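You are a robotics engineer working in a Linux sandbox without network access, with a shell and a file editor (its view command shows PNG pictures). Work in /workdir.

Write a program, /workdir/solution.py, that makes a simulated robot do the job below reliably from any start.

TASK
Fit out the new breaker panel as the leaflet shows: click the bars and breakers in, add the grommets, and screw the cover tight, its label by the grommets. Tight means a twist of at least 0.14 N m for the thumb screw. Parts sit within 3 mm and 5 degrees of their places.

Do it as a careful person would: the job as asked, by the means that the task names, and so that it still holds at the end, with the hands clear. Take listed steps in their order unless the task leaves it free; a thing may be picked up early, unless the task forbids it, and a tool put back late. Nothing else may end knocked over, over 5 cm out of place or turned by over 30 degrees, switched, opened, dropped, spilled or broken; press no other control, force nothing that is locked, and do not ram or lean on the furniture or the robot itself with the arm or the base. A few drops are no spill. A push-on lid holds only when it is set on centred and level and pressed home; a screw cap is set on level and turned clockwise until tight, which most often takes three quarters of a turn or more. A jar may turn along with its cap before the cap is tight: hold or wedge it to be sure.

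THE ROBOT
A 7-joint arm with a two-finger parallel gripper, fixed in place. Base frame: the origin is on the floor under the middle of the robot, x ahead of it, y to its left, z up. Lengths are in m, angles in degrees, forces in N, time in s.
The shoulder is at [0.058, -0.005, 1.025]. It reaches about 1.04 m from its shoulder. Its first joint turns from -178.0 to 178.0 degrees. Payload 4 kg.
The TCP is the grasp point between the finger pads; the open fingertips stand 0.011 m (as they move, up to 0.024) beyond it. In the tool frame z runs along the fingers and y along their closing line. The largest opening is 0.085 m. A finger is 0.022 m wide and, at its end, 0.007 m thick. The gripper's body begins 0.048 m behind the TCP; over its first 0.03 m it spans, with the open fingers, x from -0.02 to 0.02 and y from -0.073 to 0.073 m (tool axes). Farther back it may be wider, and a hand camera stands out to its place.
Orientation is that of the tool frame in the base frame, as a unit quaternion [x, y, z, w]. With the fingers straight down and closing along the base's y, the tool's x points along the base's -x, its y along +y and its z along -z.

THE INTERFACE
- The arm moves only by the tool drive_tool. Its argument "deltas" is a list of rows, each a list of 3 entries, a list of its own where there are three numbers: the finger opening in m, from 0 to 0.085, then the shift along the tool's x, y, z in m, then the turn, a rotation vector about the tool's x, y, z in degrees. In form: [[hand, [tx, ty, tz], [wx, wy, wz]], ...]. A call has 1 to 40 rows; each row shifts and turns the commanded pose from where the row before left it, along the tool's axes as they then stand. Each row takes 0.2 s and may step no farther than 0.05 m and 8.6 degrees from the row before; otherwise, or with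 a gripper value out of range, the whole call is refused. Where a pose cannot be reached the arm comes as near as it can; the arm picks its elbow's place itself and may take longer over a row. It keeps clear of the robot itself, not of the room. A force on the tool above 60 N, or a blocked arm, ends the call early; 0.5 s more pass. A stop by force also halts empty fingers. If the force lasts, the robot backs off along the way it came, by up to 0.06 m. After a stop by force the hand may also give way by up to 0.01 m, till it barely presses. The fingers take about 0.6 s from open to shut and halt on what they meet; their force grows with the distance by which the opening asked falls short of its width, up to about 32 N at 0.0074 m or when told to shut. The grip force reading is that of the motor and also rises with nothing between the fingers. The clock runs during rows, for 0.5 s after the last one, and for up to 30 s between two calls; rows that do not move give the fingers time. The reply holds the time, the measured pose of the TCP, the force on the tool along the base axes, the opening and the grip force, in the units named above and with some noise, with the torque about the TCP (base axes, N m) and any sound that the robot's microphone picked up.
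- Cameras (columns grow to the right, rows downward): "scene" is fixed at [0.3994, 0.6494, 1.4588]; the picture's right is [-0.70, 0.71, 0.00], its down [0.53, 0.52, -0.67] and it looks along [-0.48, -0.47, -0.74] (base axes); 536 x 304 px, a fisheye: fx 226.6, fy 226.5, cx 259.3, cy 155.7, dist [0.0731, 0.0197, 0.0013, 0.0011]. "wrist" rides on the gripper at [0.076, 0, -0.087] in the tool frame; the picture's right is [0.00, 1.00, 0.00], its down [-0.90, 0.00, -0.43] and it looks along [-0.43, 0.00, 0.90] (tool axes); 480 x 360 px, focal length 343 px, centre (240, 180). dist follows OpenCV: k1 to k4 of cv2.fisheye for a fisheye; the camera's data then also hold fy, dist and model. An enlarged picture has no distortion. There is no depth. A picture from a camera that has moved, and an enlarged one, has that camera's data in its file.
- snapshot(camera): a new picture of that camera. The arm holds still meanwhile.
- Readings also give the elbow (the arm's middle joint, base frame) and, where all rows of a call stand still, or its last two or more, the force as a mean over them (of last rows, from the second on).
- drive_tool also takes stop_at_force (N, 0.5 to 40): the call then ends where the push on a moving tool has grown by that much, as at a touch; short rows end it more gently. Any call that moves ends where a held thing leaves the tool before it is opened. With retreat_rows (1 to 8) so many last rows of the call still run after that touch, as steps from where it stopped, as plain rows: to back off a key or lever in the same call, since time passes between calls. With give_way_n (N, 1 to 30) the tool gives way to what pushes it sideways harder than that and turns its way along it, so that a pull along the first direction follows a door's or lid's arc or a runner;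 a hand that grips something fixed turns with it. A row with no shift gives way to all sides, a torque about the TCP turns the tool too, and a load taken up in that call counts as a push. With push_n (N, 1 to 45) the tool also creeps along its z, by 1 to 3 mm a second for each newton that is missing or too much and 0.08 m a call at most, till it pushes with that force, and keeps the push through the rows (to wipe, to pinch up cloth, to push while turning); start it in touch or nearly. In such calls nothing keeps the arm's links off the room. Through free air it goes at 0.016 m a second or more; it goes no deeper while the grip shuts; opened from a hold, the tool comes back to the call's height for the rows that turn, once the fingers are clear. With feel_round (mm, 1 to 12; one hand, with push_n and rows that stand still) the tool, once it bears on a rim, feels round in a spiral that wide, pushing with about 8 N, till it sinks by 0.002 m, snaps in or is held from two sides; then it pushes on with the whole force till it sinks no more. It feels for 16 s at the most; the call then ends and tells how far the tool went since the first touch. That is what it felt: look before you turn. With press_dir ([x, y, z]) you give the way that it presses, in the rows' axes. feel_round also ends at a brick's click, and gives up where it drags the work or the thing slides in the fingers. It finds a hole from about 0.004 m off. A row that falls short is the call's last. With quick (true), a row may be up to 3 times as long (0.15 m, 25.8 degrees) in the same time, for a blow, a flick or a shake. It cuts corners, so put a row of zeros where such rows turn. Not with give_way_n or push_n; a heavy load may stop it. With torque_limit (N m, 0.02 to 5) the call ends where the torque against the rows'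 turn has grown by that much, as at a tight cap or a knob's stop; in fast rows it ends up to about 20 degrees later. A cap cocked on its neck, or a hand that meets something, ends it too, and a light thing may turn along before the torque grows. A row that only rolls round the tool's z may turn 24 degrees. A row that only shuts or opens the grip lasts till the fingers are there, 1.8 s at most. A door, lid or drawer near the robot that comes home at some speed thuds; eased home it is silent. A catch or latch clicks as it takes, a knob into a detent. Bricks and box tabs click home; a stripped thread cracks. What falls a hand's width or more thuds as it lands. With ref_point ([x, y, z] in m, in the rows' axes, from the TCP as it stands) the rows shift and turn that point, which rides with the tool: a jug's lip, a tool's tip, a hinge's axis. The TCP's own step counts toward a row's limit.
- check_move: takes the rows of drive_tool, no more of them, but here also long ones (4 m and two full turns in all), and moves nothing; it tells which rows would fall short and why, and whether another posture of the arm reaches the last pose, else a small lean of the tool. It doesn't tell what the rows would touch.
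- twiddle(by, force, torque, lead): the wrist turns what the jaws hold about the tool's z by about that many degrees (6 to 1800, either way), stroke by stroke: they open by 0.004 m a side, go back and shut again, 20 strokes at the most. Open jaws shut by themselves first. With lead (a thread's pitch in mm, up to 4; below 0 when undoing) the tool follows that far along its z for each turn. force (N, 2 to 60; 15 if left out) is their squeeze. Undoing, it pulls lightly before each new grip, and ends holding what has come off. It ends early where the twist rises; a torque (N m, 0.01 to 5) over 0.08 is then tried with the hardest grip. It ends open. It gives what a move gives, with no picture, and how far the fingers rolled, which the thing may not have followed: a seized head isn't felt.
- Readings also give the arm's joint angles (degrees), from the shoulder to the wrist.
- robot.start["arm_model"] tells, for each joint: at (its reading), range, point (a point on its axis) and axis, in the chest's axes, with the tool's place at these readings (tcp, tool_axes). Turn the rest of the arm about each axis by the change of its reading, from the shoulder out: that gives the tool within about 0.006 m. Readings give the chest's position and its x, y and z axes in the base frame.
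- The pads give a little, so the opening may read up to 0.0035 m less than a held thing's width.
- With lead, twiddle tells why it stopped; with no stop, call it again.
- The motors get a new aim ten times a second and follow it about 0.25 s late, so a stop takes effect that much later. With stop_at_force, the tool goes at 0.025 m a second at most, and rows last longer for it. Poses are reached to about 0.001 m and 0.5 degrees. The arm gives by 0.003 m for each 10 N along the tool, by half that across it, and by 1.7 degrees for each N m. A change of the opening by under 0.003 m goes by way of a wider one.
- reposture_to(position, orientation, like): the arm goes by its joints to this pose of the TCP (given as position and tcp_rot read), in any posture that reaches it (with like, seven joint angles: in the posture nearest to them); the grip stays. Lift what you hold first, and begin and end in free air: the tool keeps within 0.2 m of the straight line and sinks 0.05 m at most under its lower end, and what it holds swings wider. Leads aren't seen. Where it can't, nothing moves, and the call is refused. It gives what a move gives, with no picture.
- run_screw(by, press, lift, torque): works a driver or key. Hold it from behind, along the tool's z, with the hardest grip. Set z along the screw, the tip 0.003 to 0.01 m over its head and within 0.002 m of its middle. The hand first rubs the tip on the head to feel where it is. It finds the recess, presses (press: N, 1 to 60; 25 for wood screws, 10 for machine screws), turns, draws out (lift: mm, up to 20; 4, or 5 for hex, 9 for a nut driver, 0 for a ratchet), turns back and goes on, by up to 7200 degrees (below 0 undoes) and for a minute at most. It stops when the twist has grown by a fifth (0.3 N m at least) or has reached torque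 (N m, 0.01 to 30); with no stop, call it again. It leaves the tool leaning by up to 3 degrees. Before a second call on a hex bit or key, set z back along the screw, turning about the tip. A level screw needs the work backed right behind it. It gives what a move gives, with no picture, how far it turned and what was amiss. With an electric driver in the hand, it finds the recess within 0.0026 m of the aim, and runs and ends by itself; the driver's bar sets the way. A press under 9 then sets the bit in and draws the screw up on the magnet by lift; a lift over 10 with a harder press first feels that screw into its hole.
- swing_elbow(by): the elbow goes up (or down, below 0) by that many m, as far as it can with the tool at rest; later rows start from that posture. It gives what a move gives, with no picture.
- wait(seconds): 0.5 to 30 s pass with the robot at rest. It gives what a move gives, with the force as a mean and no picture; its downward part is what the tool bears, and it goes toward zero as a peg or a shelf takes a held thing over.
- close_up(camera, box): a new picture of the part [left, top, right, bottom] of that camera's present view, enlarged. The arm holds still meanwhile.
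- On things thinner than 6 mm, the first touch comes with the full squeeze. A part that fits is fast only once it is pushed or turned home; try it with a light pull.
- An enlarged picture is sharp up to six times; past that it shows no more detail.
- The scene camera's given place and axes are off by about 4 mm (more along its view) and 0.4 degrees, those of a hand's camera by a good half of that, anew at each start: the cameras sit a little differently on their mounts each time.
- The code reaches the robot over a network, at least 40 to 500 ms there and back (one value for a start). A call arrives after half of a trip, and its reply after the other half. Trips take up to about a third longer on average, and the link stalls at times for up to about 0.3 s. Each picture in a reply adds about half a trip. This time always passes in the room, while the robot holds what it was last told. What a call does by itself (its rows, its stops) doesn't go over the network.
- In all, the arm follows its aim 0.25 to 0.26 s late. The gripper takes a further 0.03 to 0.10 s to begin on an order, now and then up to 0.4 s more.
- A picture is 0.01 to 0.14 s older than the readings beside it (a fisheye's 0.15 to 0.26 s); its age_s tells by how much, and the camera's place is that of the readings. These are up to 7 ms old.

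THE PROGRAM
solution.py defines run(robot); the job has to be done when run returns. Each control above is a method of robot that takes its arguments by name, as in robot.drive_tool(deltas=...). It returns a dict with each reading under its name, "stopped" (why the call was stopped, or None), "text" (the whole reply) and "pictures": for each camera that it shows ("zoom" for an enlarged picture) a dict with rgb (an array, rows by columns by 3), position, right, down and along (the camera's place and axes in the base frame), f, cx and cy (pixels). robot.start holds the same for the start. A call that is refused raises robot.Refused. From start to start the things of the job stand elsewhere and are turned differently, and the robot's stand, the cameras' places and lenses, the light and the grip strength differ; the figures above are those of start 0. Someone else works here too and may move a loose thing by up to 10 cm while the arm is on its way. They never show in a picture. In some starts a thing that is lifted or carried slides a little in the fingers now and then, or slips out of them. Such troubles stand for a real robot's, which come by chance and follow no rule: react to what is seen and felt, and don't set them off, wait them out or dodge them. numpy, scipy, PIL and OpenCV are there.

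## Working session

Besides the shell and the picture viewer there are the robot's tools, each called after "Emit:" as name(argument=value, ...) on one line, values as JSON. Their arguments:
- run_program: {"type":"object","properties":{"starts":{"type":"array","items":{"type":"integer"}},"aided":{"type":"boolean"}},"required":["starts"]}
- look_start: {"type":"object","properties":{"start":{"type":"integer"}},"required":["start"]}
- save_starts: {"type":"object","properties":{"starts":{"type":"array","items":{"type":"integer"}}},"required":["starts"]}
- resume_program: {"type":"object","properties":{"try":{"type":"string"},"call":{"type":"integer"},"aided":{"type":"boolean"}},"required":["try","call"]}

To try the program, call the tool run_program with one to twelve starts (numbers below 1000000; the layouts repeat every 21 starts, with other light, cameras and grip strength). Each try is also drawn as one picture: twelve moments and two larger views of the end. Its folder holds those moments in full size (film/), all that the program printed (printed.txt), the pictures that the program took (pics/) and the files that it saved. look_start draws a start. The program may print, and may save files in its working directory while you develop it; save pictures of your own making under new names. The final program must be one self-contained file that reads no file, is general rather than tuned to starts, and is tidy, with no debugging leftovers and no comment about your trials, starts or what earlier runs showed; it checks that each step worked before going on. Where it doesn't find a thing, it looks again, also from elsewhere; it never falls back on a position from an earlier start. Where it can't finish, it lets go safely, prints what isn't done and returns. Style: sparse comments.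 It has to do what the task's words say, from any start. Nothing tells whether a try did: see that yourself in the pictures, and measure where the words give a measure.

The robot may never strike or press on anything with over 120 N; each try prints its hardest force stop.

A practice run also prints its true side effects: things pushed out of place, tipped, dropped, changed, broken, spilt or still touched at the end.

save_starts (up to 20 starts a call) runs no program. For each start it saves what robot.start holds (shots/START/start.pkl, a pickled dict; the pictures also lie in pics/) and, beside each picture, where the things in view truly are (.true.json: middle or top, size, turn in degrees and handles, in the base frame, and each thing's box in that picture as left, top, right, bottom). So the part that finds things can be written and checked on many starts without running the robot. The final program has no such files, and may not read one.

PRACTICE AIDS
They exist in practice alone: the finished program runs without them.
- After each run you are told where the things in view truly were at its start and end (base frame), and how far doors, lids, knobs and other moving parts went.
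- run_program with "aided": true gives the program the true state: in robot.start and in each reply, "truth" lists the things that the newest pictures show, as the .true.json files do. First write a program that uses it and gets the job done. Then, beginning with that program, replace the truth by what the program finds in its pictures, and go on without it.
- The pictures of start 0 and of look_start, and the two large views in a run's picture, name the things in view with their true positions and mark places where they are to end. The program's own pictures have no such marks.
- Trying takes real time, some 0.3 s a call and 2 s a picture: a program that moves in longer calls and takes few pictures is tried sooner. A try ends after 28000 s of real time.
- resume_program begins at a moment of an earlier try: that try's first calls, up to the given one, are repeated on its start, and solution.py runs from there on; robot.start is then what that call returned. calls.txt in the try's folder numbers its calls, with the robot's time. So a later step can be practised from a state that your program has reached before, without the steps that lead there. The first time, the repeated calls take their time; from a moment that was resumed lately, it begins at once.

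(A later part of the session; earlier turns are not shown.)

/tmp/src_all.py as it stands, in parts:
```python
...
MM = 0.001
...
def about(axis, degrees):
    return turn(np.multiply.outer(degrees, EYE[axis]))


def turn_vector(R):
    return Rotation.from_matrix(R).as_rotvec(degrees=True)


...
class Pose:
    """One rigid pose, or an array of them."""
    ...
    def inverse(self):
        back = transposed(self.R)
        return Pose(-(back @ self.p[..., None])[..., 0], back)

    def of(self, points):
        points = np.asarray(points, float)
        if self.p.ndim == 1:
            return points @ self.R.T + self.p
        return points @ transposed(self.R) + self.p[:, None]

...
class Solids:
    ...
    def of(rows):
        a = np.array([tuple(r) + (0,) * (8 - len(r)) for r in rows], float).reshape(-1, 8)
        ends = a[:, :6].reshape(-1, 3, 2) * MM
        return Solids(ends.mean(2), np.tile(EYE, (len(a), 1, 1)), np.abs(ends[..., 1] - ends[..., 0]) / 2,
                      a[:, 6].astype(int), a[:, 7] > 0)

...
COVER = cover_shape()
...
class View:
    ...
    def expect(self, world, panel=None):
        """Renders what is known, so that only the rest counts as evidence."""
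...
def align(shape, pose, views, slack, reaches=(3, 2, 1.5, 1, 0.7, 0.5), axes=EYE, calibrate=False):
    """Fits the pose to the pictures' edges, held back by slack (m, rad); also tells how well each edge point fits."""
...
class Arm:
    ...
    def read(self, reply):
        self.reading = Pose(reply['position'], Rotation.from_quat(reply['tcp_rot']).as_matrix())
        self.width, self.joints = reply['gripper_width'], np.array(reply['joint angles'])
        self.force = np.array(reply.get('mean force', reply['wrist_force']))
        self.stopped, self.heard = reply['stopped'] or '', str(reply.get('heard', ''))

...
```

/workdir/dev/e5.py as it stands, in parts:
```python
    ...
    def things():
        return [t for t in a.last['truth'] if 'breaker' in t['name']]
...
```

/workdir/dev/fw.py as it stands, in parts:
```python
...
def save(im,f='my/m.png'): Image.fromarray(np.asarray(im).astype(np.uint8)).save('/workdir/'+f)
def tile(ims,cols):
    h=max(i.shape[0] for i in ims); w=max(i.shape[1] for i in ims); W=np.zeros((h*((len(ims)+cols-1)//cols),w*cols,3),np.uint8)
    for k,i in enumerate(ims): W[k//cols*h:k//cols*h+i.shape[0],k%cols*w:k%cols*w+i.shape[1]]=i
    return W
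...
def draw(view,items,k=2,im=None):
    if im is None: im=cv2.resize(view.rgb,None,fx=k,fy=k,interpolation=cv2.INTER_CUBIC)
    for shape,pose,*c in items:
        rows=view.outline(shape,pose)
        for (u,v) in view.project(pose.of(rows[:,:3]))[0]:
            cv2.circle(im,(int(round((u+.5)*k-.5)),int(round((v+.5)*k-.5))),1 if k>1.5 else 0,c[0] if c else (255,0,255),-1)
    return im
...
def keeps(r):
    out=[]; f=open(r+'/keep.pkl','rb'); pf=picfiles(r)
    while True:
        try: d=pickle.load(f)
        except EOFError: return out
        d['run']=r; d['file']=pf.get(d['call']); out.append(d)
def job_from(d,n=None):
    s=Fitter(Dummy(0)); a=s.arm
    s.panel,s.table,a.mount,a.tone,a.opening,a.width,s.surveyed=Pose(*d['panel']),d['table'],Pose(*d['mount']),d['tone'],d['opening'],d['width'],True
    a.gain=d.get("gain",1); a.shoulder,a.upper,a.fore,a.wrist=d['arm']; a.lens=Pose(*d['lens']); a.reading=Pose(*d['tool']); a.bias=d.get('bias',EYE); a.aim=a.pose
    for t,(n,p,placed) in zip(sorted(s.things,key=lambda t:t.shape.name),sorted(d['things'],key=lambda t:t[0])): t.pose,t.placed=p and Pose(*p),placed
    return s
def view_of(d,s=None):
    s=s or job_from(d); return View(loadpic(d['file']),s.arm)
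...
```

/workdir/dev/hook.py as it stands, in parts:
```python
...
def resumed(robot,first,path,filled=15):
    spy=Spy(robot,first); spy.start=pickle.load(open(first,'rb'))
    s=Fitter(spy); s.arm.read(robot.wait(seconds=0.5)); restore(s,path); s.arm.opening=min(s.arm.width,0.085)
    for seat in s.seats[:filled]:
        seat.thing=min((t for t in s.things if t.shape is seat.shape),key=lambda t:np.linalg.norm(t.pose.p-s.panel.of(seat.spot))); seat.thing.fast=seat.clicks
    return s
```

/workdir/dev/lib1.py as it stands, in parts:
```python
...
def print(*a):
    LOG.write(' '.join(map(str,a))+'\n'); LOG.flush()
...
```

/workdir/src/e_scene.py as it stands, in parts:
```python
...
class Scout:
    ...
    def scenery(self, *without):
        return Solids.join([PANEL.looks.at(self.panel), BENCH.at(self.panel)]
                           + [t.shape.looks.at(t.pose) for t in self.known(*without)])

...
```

```bash
cd /workdir && cat > dev/t96.py <<'EOF'
exec(open('/workdir/dev/fw.py').read())
ims=[]
for d in keeps('/workdir/runs/'+sys.argv[1]):
    if d['kind']=='hand' and d['shape']=='cover':
        s=job_from(d); v=view_of(d,s); P=Pose(*d['pose']); tool=s.arm.pose; v.expect(s.scenery(s.things[1])); best=[]
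        for a in range(-20,21,2):
            piv=tool*Pose([0,0,0.015]); Q=piv*Pose(R=about(1,a))*piv.inverse()*P
            Q2,f=align(COVER,Q,[v],(0.003, 0.0005, 0.003, 0.05, 0.05, 0.005),(2, 1.5, 1, 0.5, 0.3, 0.3),tool.R); best.append((f.mean(),a,Q2))
        f,a,Q=max(best,key=lambda b:b[0]); print(d['call'],f,a,turn_vector(tool.R.T@Q.R@P.R.T@tool.R),(Q.p-P.p)/MM,(Q.of(COVER.corners)[:,2].min()-s.table)/MM,[round(b[0],2) for b in best])
        ims.append(draw(v,[(COVER,P),(COVER,Q,(0,255,0))],1.6))
save(tile(ims,2))
EOF
python3 dev/t96.py 034_start245
```

```text
Traceback (most recent call last):
  File "/workdir/dev/t96.py", line 5, in <module>
    s=job_from(d); v=view_of(d,s); P=Pose(*d['pose']); tool=s.arm.pose; v.expect(s.scenery(s.things[1])); best=[]
                     ~~~~~~~^^^^^
  File "<string>", line 70, in view_of
  File "<string>", line 6, in loadpic
TypeError: 'NoneType' object is not subscriptable
```

View /workdir/my/m.png

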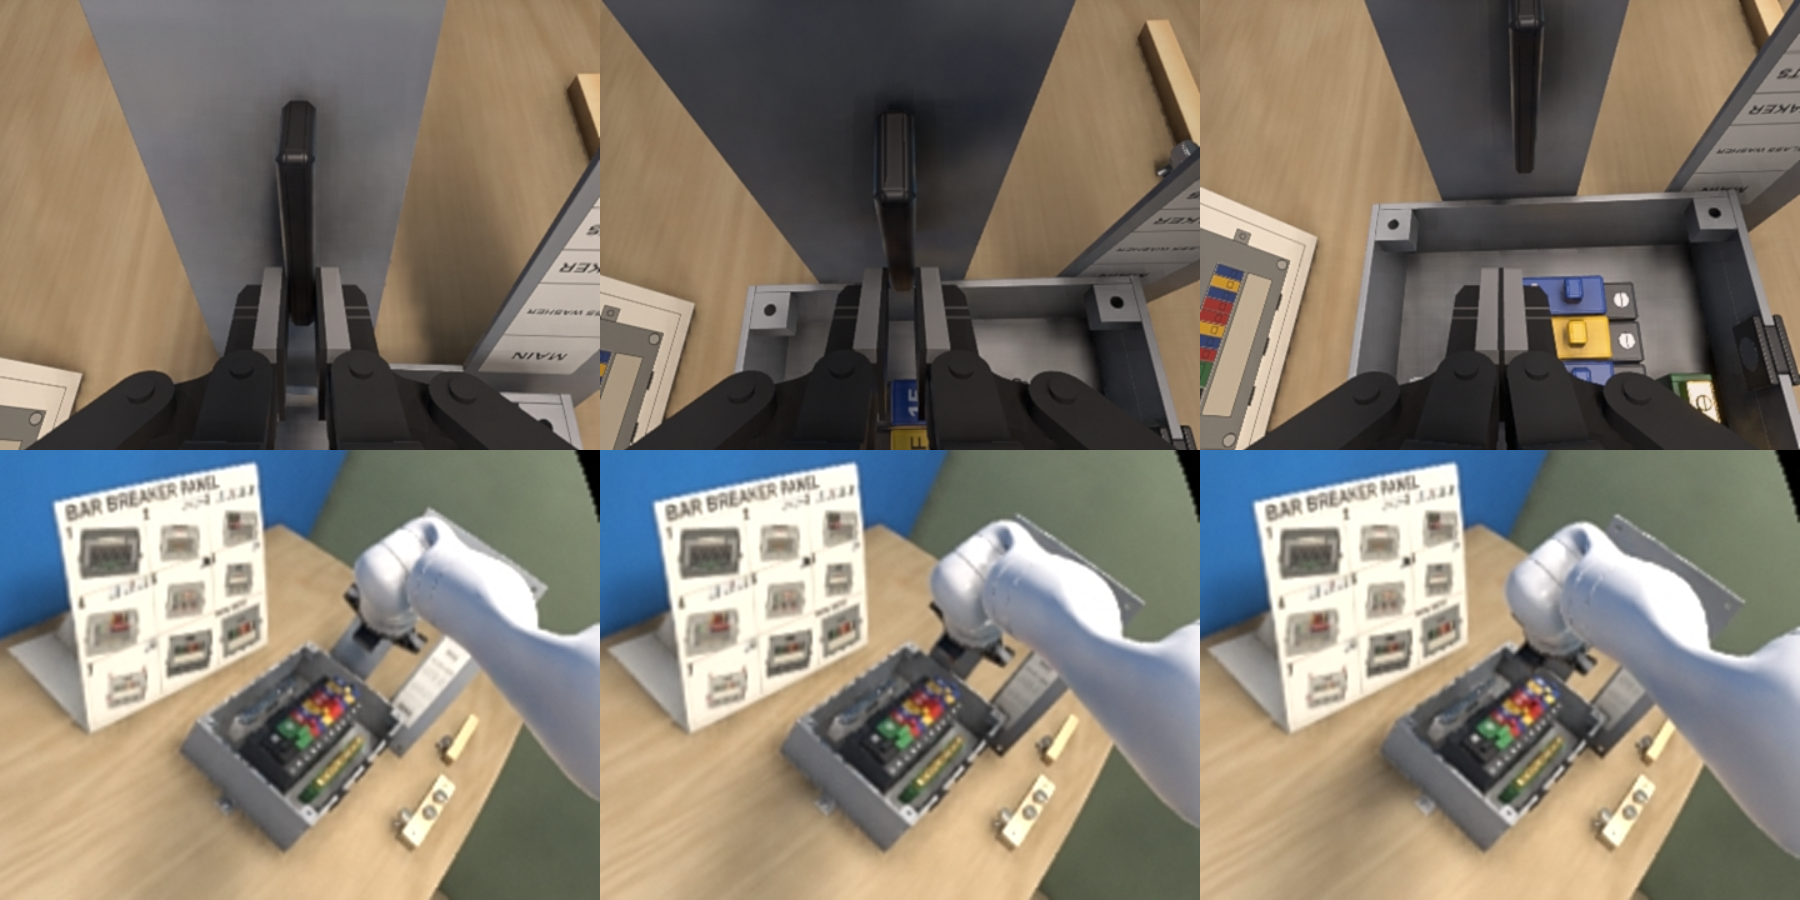

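```bash
cd /workdir && sed -i "s/d\['file'\]=pf.get(d\['call'\])/d['file']=pf.get(d['call']) or pf.get(d['call']+1)/" dev/fw.py && sed -i "s/restore(s,path); s.arm.opening=min/restore(s,path); CLOCK[0]+=1; s.arm.opening=min/" dev/hook.py && python3 dev/t96.py 034_start245 && ls runs/034_start245/film && python3 - <<'EOF'
exec(open('/workdir/dev/fw.py').read())
top=np.array(Image.open('my/m.png').convert('RGB'))
fs=sorted(glob.glob('runs/034_start245/film/*.png'))
ims=[cv2.resize(np.array(Image.open(f).convert('RGB'))[60:330,260:640],(384,273),interpolation=cv2.INTER_CUBIC) for f in fs]
save(np.vstack([top,tile(ims,4)]))
EOF
```

```text
570 0.6869725990175788 -6 [-0.03 -5.06  0.11] [-0.67  1.32 -5.02] -0.408230714081248 [np.float64(0.48), np.float64(0.48), np.float64(0.45), np.float64(0.47), np.float64(0.45), np.float64(0.5), np.float64(0.57), np.float64(0.69), np.float64(0.32), np.float64(0.26), np.float64(0.29), np.float64(0.31), np.float64(0.27), np.float64(0.31), np.float64(0.28), np.float64(0.3), np.float64(0.28), np.float64(0.29), np.float64(0.32), np.float64(0.33), np.float64(0.32)]
598 0.9456737396056334 -2 [-0.31 -0.2  -0.03] [ 0.05 -0.13 -0.32] 88.55044835742775 [np.float64(0.46), np.float64(0.43), np.float64(0.44), np.float64(0.44), np.float64(0.45), np.float64(0.49), np.float64(0.52), np.float64(0.57), np.float64(0.87), np.float64(0.95), np.float64(0.94), np.float64(0.94), np.float64(0.64), np.float64(0.51), np.float64(0.52), np.float64(0.47), np.float64(0.46), np.float64(0.49), np.float64(0.45), np.float64(0.49), np.float64(0.53)]
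00_915s.png
01_915s.png
02_915s.png
03_964s.png
04_964s.png
05_964s.png
06_964s.png
07_964s.png
08_964s.png
09_1013s.png
10_1013s.png
11_1013s.png
```

View /workdir/my/m.png

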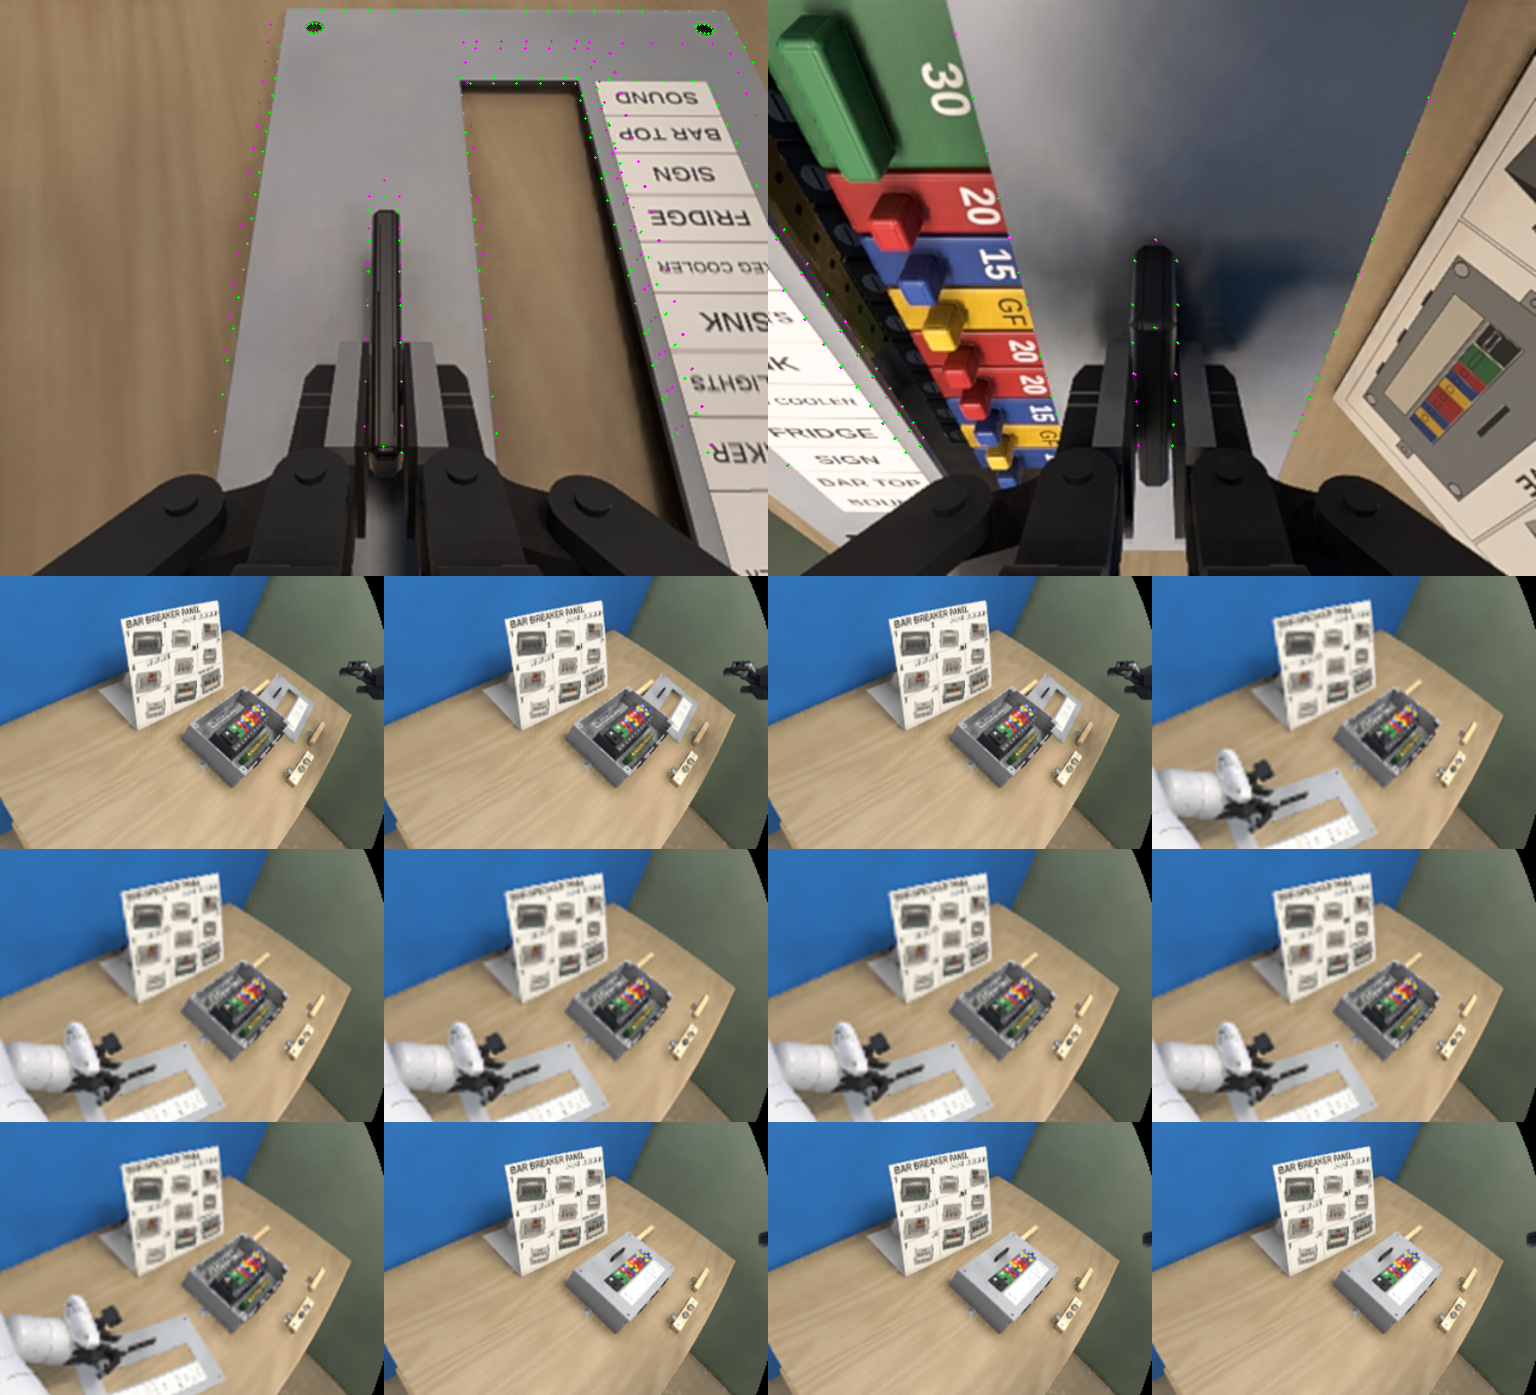

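```bash
cd /workdir && ls && wc -l src/* && grep -n "tip_in\|LIFTING_REACH" src/*
```

```text
dev
my
pics
runs
shots
solution.py
src
start0
   210 src/a_geometry.py
   195 src/b_shapes.py
   379 src/c_vision.py
   156 src/d_arm.py
   443 src/e_scene.py
   359 src/f_grips.py
   511 src/g_job.py
  2253 total
src/g_job.py:5:LIFTING_REACH = 0.805
src/g_job.py:182:    def tip_in(self):
src/g_job.py:190:        order = np.argsort(3 * np.maximum(reach - LIFTING_REACH, 0) / MM + np.linalg.norm(tilts, axis=1))
src/g_job.py:385:            self.tip_in()
```

```bash
cd /workdir && cat src/g_job.py
```

```text
# ---------------------------------------------------------------- handling

HEAD, THREAD, LEAD = 0.019, 0.005, 0.0008
TIGHT, HARD = 0.145, 0.24
LIFTING_REACH = 0.805
INSIDE = Solids.of([(-157, 157, -92, 92, 0, 200)])
TRIES = ((1, 0), (-1, 0), (0, 1), (0, -1), (1, 1), (-1, -1), (1, -1), (-1, 1), (2, 0), (-2, 0), (0, 2), (0, -2))


class Seat:
    """A place in the box (mm): where a part ends, from where it goes in and how hard it is pushed.
    Where reach is short, a part may go in tilted toward the front."""

    def __init__(self, shape, x, y, z, entry, push, clicks=False, aside=0, tilts=(0,)):
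        self.shape, self.spot, self.push, self.clicks, self.tilts = shape, np.array([x, y, z]) * MM, push, clicks, tilts
        self.entry, self.aside, self.thing = entry * MM, aside * MM, None
        self.hover = np.array([self.aside, 0, self.entry + 0.012])

    @property
    def filled(self):
        return self.thing is not None and self.thing.placed


def leaflet_seats():
    """Bars, breakers from the left, grommets, cover and screws, in the leaflet's order."""
    seats = [Seat(NEUTRAL_BAR, 0, 65, SEAT, 5.5, 10, True, tilts=(0, 1.5, 3, 4.5)), Seat(GROUND_BAR, 0, -65, SEAT, 5.5, 10, True)]
    left = -6 * PITCH
    for shape in (MAIN, DOUBLE, RED_20, BLUE_15, YELLOW_GF, RED_20, RED_20, BLUE_15, YELLOW_GF, BLUE_15):
        width = PITCH * (2 if shape in (MAIN, DOUBLE) else 1)
        seats.append(Seat(shape, left + width / 2, 0, BUS, 6.5, 14, True, 15))
        left += width
    seats += [Seat(GROMMET, x, -93, NOTCH, RIM - NOTCH, 8) for x in (-80, 0, 80)]
    seats += [Seat(COVER, 0, 0, RIM, 10, 4)]
    return seats + [Seat(SCREW, x, y, RIM - 6, 9, 3) for x, y in HOLES]


class Crank:
    """The arc on which the tool goes round a screw, clockwise from begin to end (degrees)."""

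    def __init__(self, arm, seated, hold, begin, end):
        self.arm, self.seated, self.hold, self.begin, self.end = arm, seated, hold, begin, end
        self.start = seated * Pose(R=about(2, begin)) * hold
        self.pace = 18 if np.linalg.norm(hold.p[:2]) < MM and hold.R[2, 2] < -0.999 else 8.2

    @property
    def angle(self):
        return self.begin + 20 - (self.begin + 20 - (self.seated.inverse() * self.arm.pose * self.hold.inverse()).yaw) % 360

    def swivel(self, to, pace, sink=0, **options):
        angles = np.linspace(self.angle, to, int(abs(to - self.angle) / pace) + 2)
        arc = self.seated * Pose(np.outer(np.linspace(0, sink, len(angles)), -UP), about(2, angles)) * self.hold
        self.arm.follow(Pose.join([Pose.stack([self.arm.pose]), arc[1:]]), quick=pace > 8.5, **options)

    def twist(self, by, pace, torque):
        """Turns on by that much or to the arc's end; True if the screw withstands the torque."""
        to = max(self.angle - by, self.end)
        self.swivel(to, pace, 0.0003 + (self.angle - to) / 360 * LEAD, torque_limit=torque)
        return 'torque' in self.arm.stopped

    def go_back(self):
        self.swivel(self.begin, self.pace, settle=1)
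        if np.linalg.norm(self.arm.pose.p - self.start.p) > 0.0015 or angle_of(self.arm.pose.R @ self.start.R.T) > 3:
            self.arm.home_in(self.start, 0.001, 2)


class Fitter(Planner):
    def __init__(self, robot):
        super().__init__(robot)
        self.seats = leaflet_seats()
        self.held = self.hold = self.width = None

    @property
    def held_pose(self):
        return self.arm.pose * self.hold.inverse()

    def opening_for(self, tool, width, world):
        """The widest useful opening that keeps the fingers off the neighbours."""
        rooms = np.array([0.009, 0.006, 0.0045, ROOM])
        tools = Pose.stack([tool])
        gap = np.array([self.room(tools, width, world, room)[0] for room in rooms])
        return min(width + 2 * rooms[np.argmax(gap >= min(gap[-1], 0.004) - 3e-4)], 0.085)

    def inspect(self, thing):
        """Measures the thing anew from where the hand is."""
        shape, view = thing.shape, self.arm.picture()
        seen = Sighting(self.evidence(shape, [view], thing), thing.pose, FLAT, (4, 3, 2, 1.5, 1, 0.7))
        log(' inspect', shape.name, seen.fit, seen.colour, seen.edge, (seen.pose.p - thing.pose.p) / MM, turn_vector(seen.pose.R @ thing.pose.R.T)[2])
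        keep(self, 'inspect', view, shape, seen.pose)
        if seen.fit < 0.45 or seen.edge < 0.25 and seen.colour < 0.2 or seen.lead < -0.1:
            thing.lose()
            raise Mishap(f'the {shape.name} is not where it was')
        if thing.last is not None or thing.views:
            thing.views.append(view)
            evidence = self.evidence(shape, thing.views, thing)
            steady, best = self.sight(evidence, thing.pose), self.sight(evidence, thing.pose, shape.twins)
            log(' twins', steady.merit, best.merit)
            if best.merit > steady.merit + 0.02 * len(thing.views):
                thing.pose = best.pose
                raise Mishap(f'the {shape.name} lies otherwise than it seemed')
            if len(thing.views) > 1 and self.slack(shape, thing.pose) is FREE:
                seen = steady
        thing.pose = seen.pose
        self.review([view], thing.middle, 0.15, thing)
        if self.lost():
            raise Mishap('a neighbour is not where it was')

    def approach(self, thing, move):
        """Brings the fingers round the thing, or beside it; gives their opening."""
        arm, world = self.arm, self.solids(thing)

        def opening():
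            if move.rough:
                return min(move.width + 2 * move.slop, 0.085)
            return self.opening_for(thing.pose * move.hold, move.width, world)

        arm.opening = opening()
        reached = self.travel((thing.pose * move.hold).backed(0.055))
        if reached:
            self.inspect(thing)
            tool = thing.pose * move.hold
            if self.room(Pose.stack([tool]), move.width, world, move.slop)[0] < -0.002:
                raise Mishap(f'the {thing.shape.name} needs another grip')
            arm.opening, arm.aim = opening(), arm.pose
            arm.move(tool.backed(0.04), settle=1)
            if arm.move(tool, step=0.01, stop_at_force=5) or np.linalg.norm(arm.pose.p - tool.p) < 0.003:
                arm.home_in(tool, 0.0008, 2)
                return arm.opening
            log(' blocked', (arm.pose.p - tool.p) / MM, arm.force, arm.stopped[:40])
            self.let_go(arm.opening)
        self.misses.append(thing.pose * move.hold)
        if reached:
            thing.lose()
        raise Mishap(f'the {thing.shape.name} was not reached')

    def pick(self, thing, move):
        arm, opening = self.arm, self.approach(thing, move)
        tool = thing.pose * move.hold
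        arm.grip(move.width - 0.011)
        arm.hold_still(1)
        log(' grip', arm.width / MM, (arm.pose.p - tool.p) / MM, arm.force)
        if not -0.004 - 0.002 * move.rough < arm.width - move.width < (0.02 if move.rough else 0.0028):
            self.misses.append(tool)
            self.let_go(opening)
            thing.lose()
            raise Mishap(f'the {thing.shape.name} was missed')
        off = arm.pose.R.T @ (tool.p - arm.pose.p)
        twist = turn_vector(arm.pose.R.T @ tool.R)
        self.hold = move.hold * Pose(off * [1, 0, 1], about(1, twist[1])).inverse()
        self.held, self.width, thing.views = thing, max(move.width, arm.width * move.rough), []

    def slide(self, thing, move):
        """Drags or pushes the thing over what it lies on; it has to be looked for afterwards."""
        arm, opening = self.arm, self.approach(thing, move)
        self.misses.append(arm.pose)
        arm.grip(move.width - 0.007)
        start = arm.pose
        arm.move(move.slid(arm.aim).raised(MM), step=0.005, angle=3, stop_at_force=15)
        log(' slid', arm.width / MM, (arm.pose.p - start.p) @ self.panel.R / MM, arm.force, arm.stopped[:40])
        thing.pose = thing.pose.moved((arm.pose.p - start.p) * [1, 1, 0])
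        thing.lose()
        if not move.width:
            arm.move(arm.aim.moved(-0.003 * unit(move.push)))
        self.let_go(opening)

    def let_go(self, opening):
        """Opens the fingers and draws them back."""
        arm = self.arm
        arm.grip(opening)
        self.held = None
        arm.move(arm.aim.backed(0.025), step=0.008, stop_at_force=8)
        arm.move(arm.aim.backed(0.03), step=0.015, settle=2)

    def check_grip(self):
        arm, thing = self.arm, self.held
        if 'left the tool' in arm.stopped or arm.width < arm.opening + min(0.003, 0.4 * self.width):
            thing.pose, self.held = self.held_pose, None
            log(' DROP', thing.shape.name, self.panel.inverse().of(thing.middle) / MM, arm.width, arm.heard)
            thing.lose()
            arm.move(arm.aim.raised(0.06), step=0.02)
            raise Mishap(f'the {thing.shape.name} slipped out of the fingers')

    def tip_in(self):
        """Far out, the arm is too weak to lift the cover; tipping it over an edge brings the hand nearer."""
        arm, pose = self.arm, self.held_pose
        load, world = self.load(COVER, self.hold, self.width), self.solids(self.held)
        spot = *pose.of(COVER.middle)[:2], pose.of(COVER.corners)[:, 2].min()
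        tilts = np.array(list(itertools.product(range(-24, 25, 4), range(-12, 13, 4), [0])))
        tools = Pose.stack([COVER.resting(*spot, R) for R in pose.R @ turn(tilts)]) * self.hold
        reach = np.linalg.norm((tools.backed(arm.wrist / 2).p - arm.shoulder)[:, :2], axis=1)
        order = np.argsort(3 * np.maximum(reach - LIFTING_REACH, 0) / MM + np.linalg.norm(tilts, axis=1))
        for i in itertools.takewhile(lambda i: tilts[i].any(), order):
            gap = gaps(load, arm.route([tools[i]], step=0.005, angle=2).raised(0.005), world).min(1)
            if gap.min() > min(gap[0] - 0.0005, 0.002):
                arm.move(tools[i], step=0.005, angle=2, stop_at_force=12, settle=1)
                log(' tipped', tilts[i], reach[len(reach) // 2], reach[i], (arm.pose.p - tools.p[i]) / MM, arm.force, arm.stopped)
                break
        self.check_grip()

    def carry(self, pose, over=()):
        """Takes the held thing to a pose, low and slowly; the heavy cover goes leg by leg, so that it cuts no corner."""
        arm, thing = self.arm, self.held
        load, world = self.load(thing.shape, self.hold, self.width), self.solids(thing)
        for margin in (0.03,) * (thing.shape is COVER) + (0.014, 0.009, 0.005):
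            stops = self.way(pose * self.hold, load, world, margin, laden=True, over=over)
            if thing.shape is COVER:
                arrived = stops and all(arm.move(stop, step=0.015, angle=4, settle=2) for stop in stops)
            else:
                arrived = stops and arm.move(*stops, step=0.02, settle=2)
            log(' carry', arrived, arm.force, stops and [q.p[2] - self.table for q in stops], arm.stopped)
            self.check_grip()
            if arrived:
                return
        raise Blocked(f'there is no way to carry the {thing.shape.name}')

    def skim(self, spots):
        """Takes the held thing low over the bench to the first of the spots that has room, if any."""
        thing = self.held
        poses = Pose.stack([thing.shape.resting(*spot[:2], self.table + 0.035, thing.pose.R) for spot in spots])
        free = gaps(self.load(thing.shape, self.hold, self.width), poses * self.hold, self.solids(thing)).min(1) > 0.019
        log(' skim', free.tolist())
        if free.any():
            with contextlib.suppress(Blocked):
                self.carry(poses[free.argmax()])

    def bring(self, seat, target):
        """Carries a part to its seat. Breakers and screws go over the box's wall well away from the bench's edge."""
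        x, y, _ = self.panel.inverse().of(self.held.middle) / MM
        gates = [self.on_panel(np.sign(x) * 200, 10)] if seat.aside and abs(x) > 160 and y < -30 else []
        if seat.shape is SCREW and y < -170:
            self.skim([self.on_panel(np.clip(x, -135, 135), front) for front in (-130, -140, -150)])
            gates = [self.on_panel(np.clip(x, -135, 135), -65)]
        self.carry(target.moved(self.panel.R @ seat.hover), gates)

    def look_in_hand(self):
        """Measures how the thing sits in the fingers, since it may have slid."""
        arm, shape = self.arm, self.held.shape
        arm.hold_still(1)
        self.check_grip()
        view = arm.picture().expect(self.scenery(self.held))

        def fit(pose, slack):
            pose, fits = align(shape, pose, [view], slack, (2, 1.5, 1, 0.5, 0.3, 0.3), arm.pose.R)
            return fits.mean(), pose

        slack = (0.003, 0.0005, 0.003, 0.05, 0.05, 0.005) if shape is COVER else (0.002, 0.0001, 0.002, 0.002, 0.03, 0.002)
        steady = fit(self.held_pose, (0.0007, 0.0001, 0.0001, 0.002, 0.002, 0.002))[0]
        slid, pose = max((fit(self.held_pose.raised(-slide), slack) for slide in (0, 0.003, 0.006, 0.009)), key=lambda f: f[0])
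        log(' in hand', shape.name, steady, slid, (pose.of(shape.middle) - self.held_pose.of(shape.middle)) @ self.panel.R / MM, turn_vector(arm.pose.R.T @ pose.R @ self.held_pose.R.T @ arm.pose.R))
        keep(self, 'hand', view, shape, self.held_pose)
        if slid > max(steady + 0.12, 0.5):
            self.hold = pose.inverse() * arm.pose

    def lower(self, target, force, beyond):
        """Goes straight down till the force is met; gives the height that is left."""
        arm = self.arm
        arm.move(arm.aim.raised(target.p[2] - self.held_pose.p[2] - beyond), step=0.004, stop_at_force=force, settle=1)
        log(' lower', (self.held_pose.p - target.p) @ self.panel.R / MM, arm.force, arm.heard, arm.stopped[:50])
        self.check_grip()
        return self.held_pose.p[2] - target.p[2]

    def feel(self, target, force):
        self.arm.feel_down(force, 3)
        log(' felt', (self.held_pose.p - target.p) @ self.panel.R / MM, self.arm.force, self.arm.heard)
        self.check_grip()
        return self.held_pose.p[2] - target.p[2]

    def hover(self, pose, within=0.0004):
        self.arm.move(pose * self.hold, step=0.008, settle=1)
        self.check_grip()
        self.arm.home_in(pose * self.hold, within)
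        self.check_grip()

    def release(self):
        thing, arm = self.held, self.arm
        thing.pose = self.held_pose
        self.let_go(self.opening_for(arm.pose, self.width, self.solids(thing)))

    def set_down(self, target):
        thing = self.held
        self.carry(target.raised(0.012))
        self.look_in_hand()
        self.hover(target.raised(0.005), 0.001)
        self.lower(target, 5 if thing.shape is COVER else 2, 0.03)
        self.release()
        thing.pose = self.settled(thing.shape, thing.pose)

    def put_aside(self):
        """Sets down what is in the hand: on a free place, or else right where it is."""
        arm, thing = self.arm, self.held
        thing.pose = self.held_pose
        for target in list(self.havens(thing, self.solids(thing))):
            with contextlib.suppress(Mishap):
                if self.held:
                    self.set_down(target)
        if self.held:
            arm.move(arm.aim.raised(self.table - arm.aim.p[2]), step=0.005, stop_at_force=6)
            self.release()
        thing.lose()

    def holds_fast(self):
        """Tries the part with a light pull."""
        arm = self.arm
        held = not arm.move(arm.aim.raised(0.008), step=0.002, stop_at_force=5)
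        log(' pull', held, arm.force, arm.stopped[:50])
        self.check_grip()
        return held

    def push_in(self, seat, target, feeling):
        """One try at pushing the held part home from where it hovers."""
        arm = self.arm
        left = self.lower(target, seat.push, 0.008)
        for _ in range(feeling):
            if 'snap' not in arm.heard and left > 0.0025:
                left = self.feel(target, seat.push)
        if not seat.clicks:
            return left < (0.01 if seat.shape is GROMMET else 0.0025)
        if 'snap' not in arm.heard and left < 0.0035:
            left = self.lower(target, 2 * seat.push, 0.014)
        return 'snap' in arm.heard or left < 0.001 and self.holds_fast()

    def tap_cover(self, seat, target):
        """Feels how far a screw stands out of the fingers, which a look along it can't tell."""
        arm = self.arm
        spot = target.moved(self.panel.R @ [-0.009 * np.sign(seat.spot[0]), 0, seat.entry - MM])
        self.hover(spot.raised(0.011), 0.001)
        left = self.lower(spot, seat.push, 0.008)
        self.hold = self.held_pose.raised(-left).inverse() * arm.pose
        arm.move(arm.aim.raised(0.004))

    def insert(self, seat, target):
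        """Pushes the held part home, trying round about where it lands on an edge."""
        arm, thing = self.arm, self.held
        for i, (dx, dy) in enumerate(((0, 0),) * 2 + TRIES):
            if i in (0, 1, 4, 8):
                self.tap_cover(seat, target) if seat.shape is SCREW else self.look_in_hand()
            self.hover(target.moved(self.panel.R @ [dx * MM, dy * MM, seat.entry + 0.003]))
            if self.push_in(seat, target, (i < 2 and seat.shape is not COVER) * (1 + (seat.shape is SCREW))):
                self.release()
                thing.pose, thing.fast = target, seat.clicks
                return
            arm.move(arm.aim.raised(target.p[2] + seat.entry + 0.005 - self.held_pose.p[2]), step=0.005)
            self.check_grip()
        self.misses.append(target * self.hold)
        raise Mishap(f'the {thing.shape.name} does not go in')

    def verify(self, thing):
        """Looks whether the part sits where it was put."""
        shape, target = thing.shape, thing.pose
        if shape is COVER:
            self.measure(thing)
            holes = np.c_[HOLES, np.zeros(4)] * MM
            off = thing.pose.of(holes) - target.of(holes)
            log(' holes', off @ self.panel.R / MM)
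            if np.linalg.norm(off[:, :2], axis=1).max() > 0.0022 or np.abs(off[:, 2]).max() > 0.0025:
                raise Mishap('the cover is not in its place')
            thing.pose = Pose(np.r_[thing.pose.p[:2], target.p[2]], about(2, thing.pose.yaw))
        else:
            view = self.arm.picture()
            slack = (0.0007, 0.0007, 0.004) if shape is SCREW else (0.003,) * 3
            seen = Sighting(self.evidence(shape, [view], thing), target, slack + (0.03,) * 3, (3, 2, 1.5, 1, 0.7))
            keep(self, 'placed', view, shape, target)
            off, twist = seen.pose.of(shape.middle) - thing.middle, between(seen.pose.R[:, 2], target.R[:, 2])
            log(' verify', seen.fit, seen.colour, seen.edge, off @ self.panel.R / MM, turn_vector(seen.pose.R @ target.R.T) @ self.panel.R)
            if not thing.fast and (seen.fit < 0.45 or np.linalg.norm(off) > 0.0028 or twist > 5):
                thing.lose()
                raise Mishap(f'the {shape.name} is not in its place')
        thing.placed = True

    def sits_in(self, thing, goal):
        x, y, z = thing.middle - goal.of(thing.shape.middle)
        return np.hypot(x, y) < 0.002 and -0.007 < z < 0.002 and thing.shape.apart(thing.pose.R, goal.R) < 4

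    def over_box(self, thing):
        return gaps(thing.shape.solids, Pose.stack([thing.pose]), INSIDE.at(self.panel)).min() < 0

    def advance(self, seat, loose):
        """Makes one move with one of the loose things."""
        thing, move = self.next_move(loose, seat)
        seat.thing = thing
        if move.push is not None:
            self.slide(thing, move)
            return
        self.pick(thing, move)
        if thing.shape is COVER:
            self.tip_in()
        if move.final:
            self.bring(seat, move.target)
            self.insert(seat, move.target)
            self.verify(thing)
        else:
            self.set_down(move.target)
            if move.rough:
                thing.lose()

    def install(self, seat):
        shape, goal = seat.shape, self.panel * Pose(seat.spot)
        for _ in range(16):
            try:
                while self.lost():
                    self.seek(self.lost()[0])
                loose = [thing for thing in self.things if thing.shape is shape and not thing.placed]
                loose = [thing for thing in loose if self.over_box(thing)] or loose
                loose.sort(key=lambda thing: (not self.sits_in(thing, goal), thing is not seat.thing,
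                                              np.linalg.norm(thing.middle - goal.p)))
                if shape in (GROMMET, SCREW) and self.sits_in(loose[0], goal):
                    seat.thing, loose[0].pose, loose[0].placed = loose[0], goal, True
                elif shape is COVER and not loose[0].views:
                    self.measure(loose[0])
                elif shape is COVER and loose[0].pose.R[2, 2] < -0.5:
                    raise Failure('the cover lies on its face')
                else:
                    self.advance(seat, loose)
            except Mishap as mishap:
                log('MISHAP', mishap)
                if self.held:
                    self.put_aside()
            if seat.filled:
                return
        raise Failure(f'the {shape.name} could not be fitted')

    def crank(self, seat):
        """The hold and arc that allow the longest turn about a screw."""
        grips, seated = grips_of(SCREW), self.panel * Pose(seat.spot - UP * THREAD)
        costs = self.options(SCREW, seated * Pose(np.zeros((3, 3)), about(2, [0, 5, 10])), self.solids(seat.thing), 65, 0.01)
        easy = costs.transpose(1, 0, 2).reshape(72, -1) < grips.cost + 3
        runs = np.zeros(easy.shape)
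        for i in range(144):
            runs[i % 72] = (runs[(i - 1) % 72] + 1) * easy[i % 72]
        merit = 2 * np.log(np.clip(runs, 0.01, 50)) - 2 * grips.cost - 2 * grips.poses.R[:, 2, 2]
        merit -= 20 * np.linalg.norm(grips.poses.p[:, :2], axis=1)
        top, g = np.unravel_index(merit.argmax(), merit.shape)
        log(' strokes', runs[top, g] * 5 - 5, grips.poses.p[g] / MM, grips.poses.R[g, :, 2], grips.cost[g])
        if runs[top, g] < 4:
            raise Failure('a thumb screw is out of reach')
        return Crank(self.arm, seated, grips.poses[g], 5 * top, 5 * (top + 1 - min(runs[top, g], 51)))

    def take_crank(self, seat):
        """Brings the open fingers round a screw's head."""
        arm = self.arm
        for _ in range(4):
            if abs(arm.joints[2]) > 20:
                self.travel(self.overview(0))
                self.unfold()
            crank, arm.opening = self.crank(seat), HEAD + 0.009
            if self.travel(crank.start.backed(0.035)):
                if arm.move(crank.start, step=0.008, stop_at_force=6):
                    arm.home_in(crank.start, 0.0006, 3)
                    return crank
                self.let_go(arm.opening)
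            self.misses += [crank.start] * 2
        raise Failure('there is no way to a thumb screw')

    def tighten(self, seat):
        """Runs the screw down stroke by stroke till, freshly gripped, it withstands the twist that counts as tight."""
        arm, crank, turned = self.arm, self.take_crank(seat), 0
        opening, needed = arm.opening, 360 * THREAD / LEAD
        while turned < 2 * needed:
            arm.grip(0)
            if abs(arm.width - HEAD) > 0.004:
                break
            tight = turned > 0.75 * needed and crank.twist(20, 4, TIGHT)
            crank.twist(*(30, 6) if tight else (360, crank.pace), HARD)
            log('  stroke', int(turned), int(crank.begin - crank.angle), tight, 'torque' in arm.stopped, arm.width / MM, arm.force, arm.heard)
            if tight:
                seat.thing.pose, seat.thing.fast = crank.seated, True
                break
            turned += max(crank.begin - crank.angle, 40)
            arm.grip(opening)
            crank.go_back()
        self.let_go(opening)

    def fit_out(self):
        self.survey()
        for count, seat in enumerate(self.seats, 1):
            if seat.shape is COVER:
                self.review(self.look_twice(self.on_panel(0, -60, 60), 0.3), self.panel.p, 0.2)
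            for earlier in self.seats[:count]:
                if not earlier.filled:
                    self.install(earlier)
                if seat.shape is SCREW and earlier.shape is GROMMET:
                    earlier.thing.fast = True
            log('FILLED', count - 1)
        for attempt, seat in itertools.product(range(3), self.seats[-len(HOLES):]):
            if attempt and not seat.thing.fast:
                seat.thing.lose()
                self.install(seat)
            if not seat.thing.fast:
                self.tighten(seat)

    def stand_clear(self):
        """Leaves the hand empty, open and above the work."""
        if self.held:
            self.put_aside()
        if self.panel is not None and self.travel(self.overview(0)):
            self.arm.grip(0.085)

    def undone(self):
        missing = [f'{seat.shape.name} not fitted' for seat in self.seats if not seat.filled]
        return missing + ['thumb screw not known to be tight' for seat in self.seats[-len(HOLES):]
                          if seat.filled and not seat.thing.fast]


def run(robot):
    fitter = Fitter(robot)
    for step in (fitter.fit_out, fitter.stand_clear):
        try:
            step()
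        except (Failure, Mishap, robot.Refused) as trouble:
            print(f'Stopped: {trouble}.')
    undone = fitter.undone()
    print('Not done: ' + ', '.join(undone) + '.' if undone else 'The panel is fitted out and its cover is tight.')
```

```bash
cd /workdir && ls runs | tail -8 && cat runs/034*/printed.txt | cut -c1-220 | head -60 && cat runs/034*/calls.txt | tail -60 | cut -c1-150
```

```text
028_start245
028_start252
028_start253
030_start245
031_start245
032_start245
033_start245
034_start245
551 917.8 s snapshot
552 919.9 s drive_tool
553 920.0 s snapshot
554 923.0 s drive_tool
555 923.1 s snapshot
556 924.5 s drive_tool
557 926.9 s drive_tool
558 927.8 s drive_tool
559 928.8 s drive_tool
560 930.5 s drive_tool
561 931.4 s drive_tool
562 934.8 s drive_tool
563 937.3 s drive_tool
564 938.7 s drive_tool
565 943.5 s drive_tool
566 949.0 s drive_tool
567 951.0 s drive_tool
568 953.0 s drive_tool
569 954.4 s drive_tool
570 955.1 s drive_tool
571 955.2 s snapshot
572 956.3 s drive_tool
573 957.3 s drive_tool
574 958.3 s drive_tool
575 959.9 s drive_tool
576 960.9 s drive_tool
577 962.4 s drive_tool
578 964.0 s drive_tool
579 966.2 s drive_tool
580 966.3 s snapshot
581 968.5 s drive_tool
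582 968.5 s snapshot
583 973.7 s drive_tool
584 973.7 s snapshot
585 975.0 s drive_tool
586 977.2 s drive_tool
587 978.1 s drive_tool
588 979.1 s drive_tool
589 979.9 s drive_tool
590 981.5 s drive_tool
591 983.5 s drive_tool
592 985.6 s drive_tool
593 989.0 s drive_tool
594 990.4 s drive_tool
595 992.1 s drive_tool
596 993.7 s drive_tool
597 995.3 s drive_tool
598 996.0 s drive_tool
599 996.1 s snapshot
600 997.5 s drive_tool
601 999.3 s drive_tool
602 1000.2 s drive_tool
603 1001.8 s drive_tool
604 1003.4 s drive_tool
605 1005.4 s drive_tool
606 1005.5 s snapshot
607 1008.6 s drive_tool
608 1008.6 s snapshot
609 1011.9 s drive_tool
610 1013.0 s drive_tool
```

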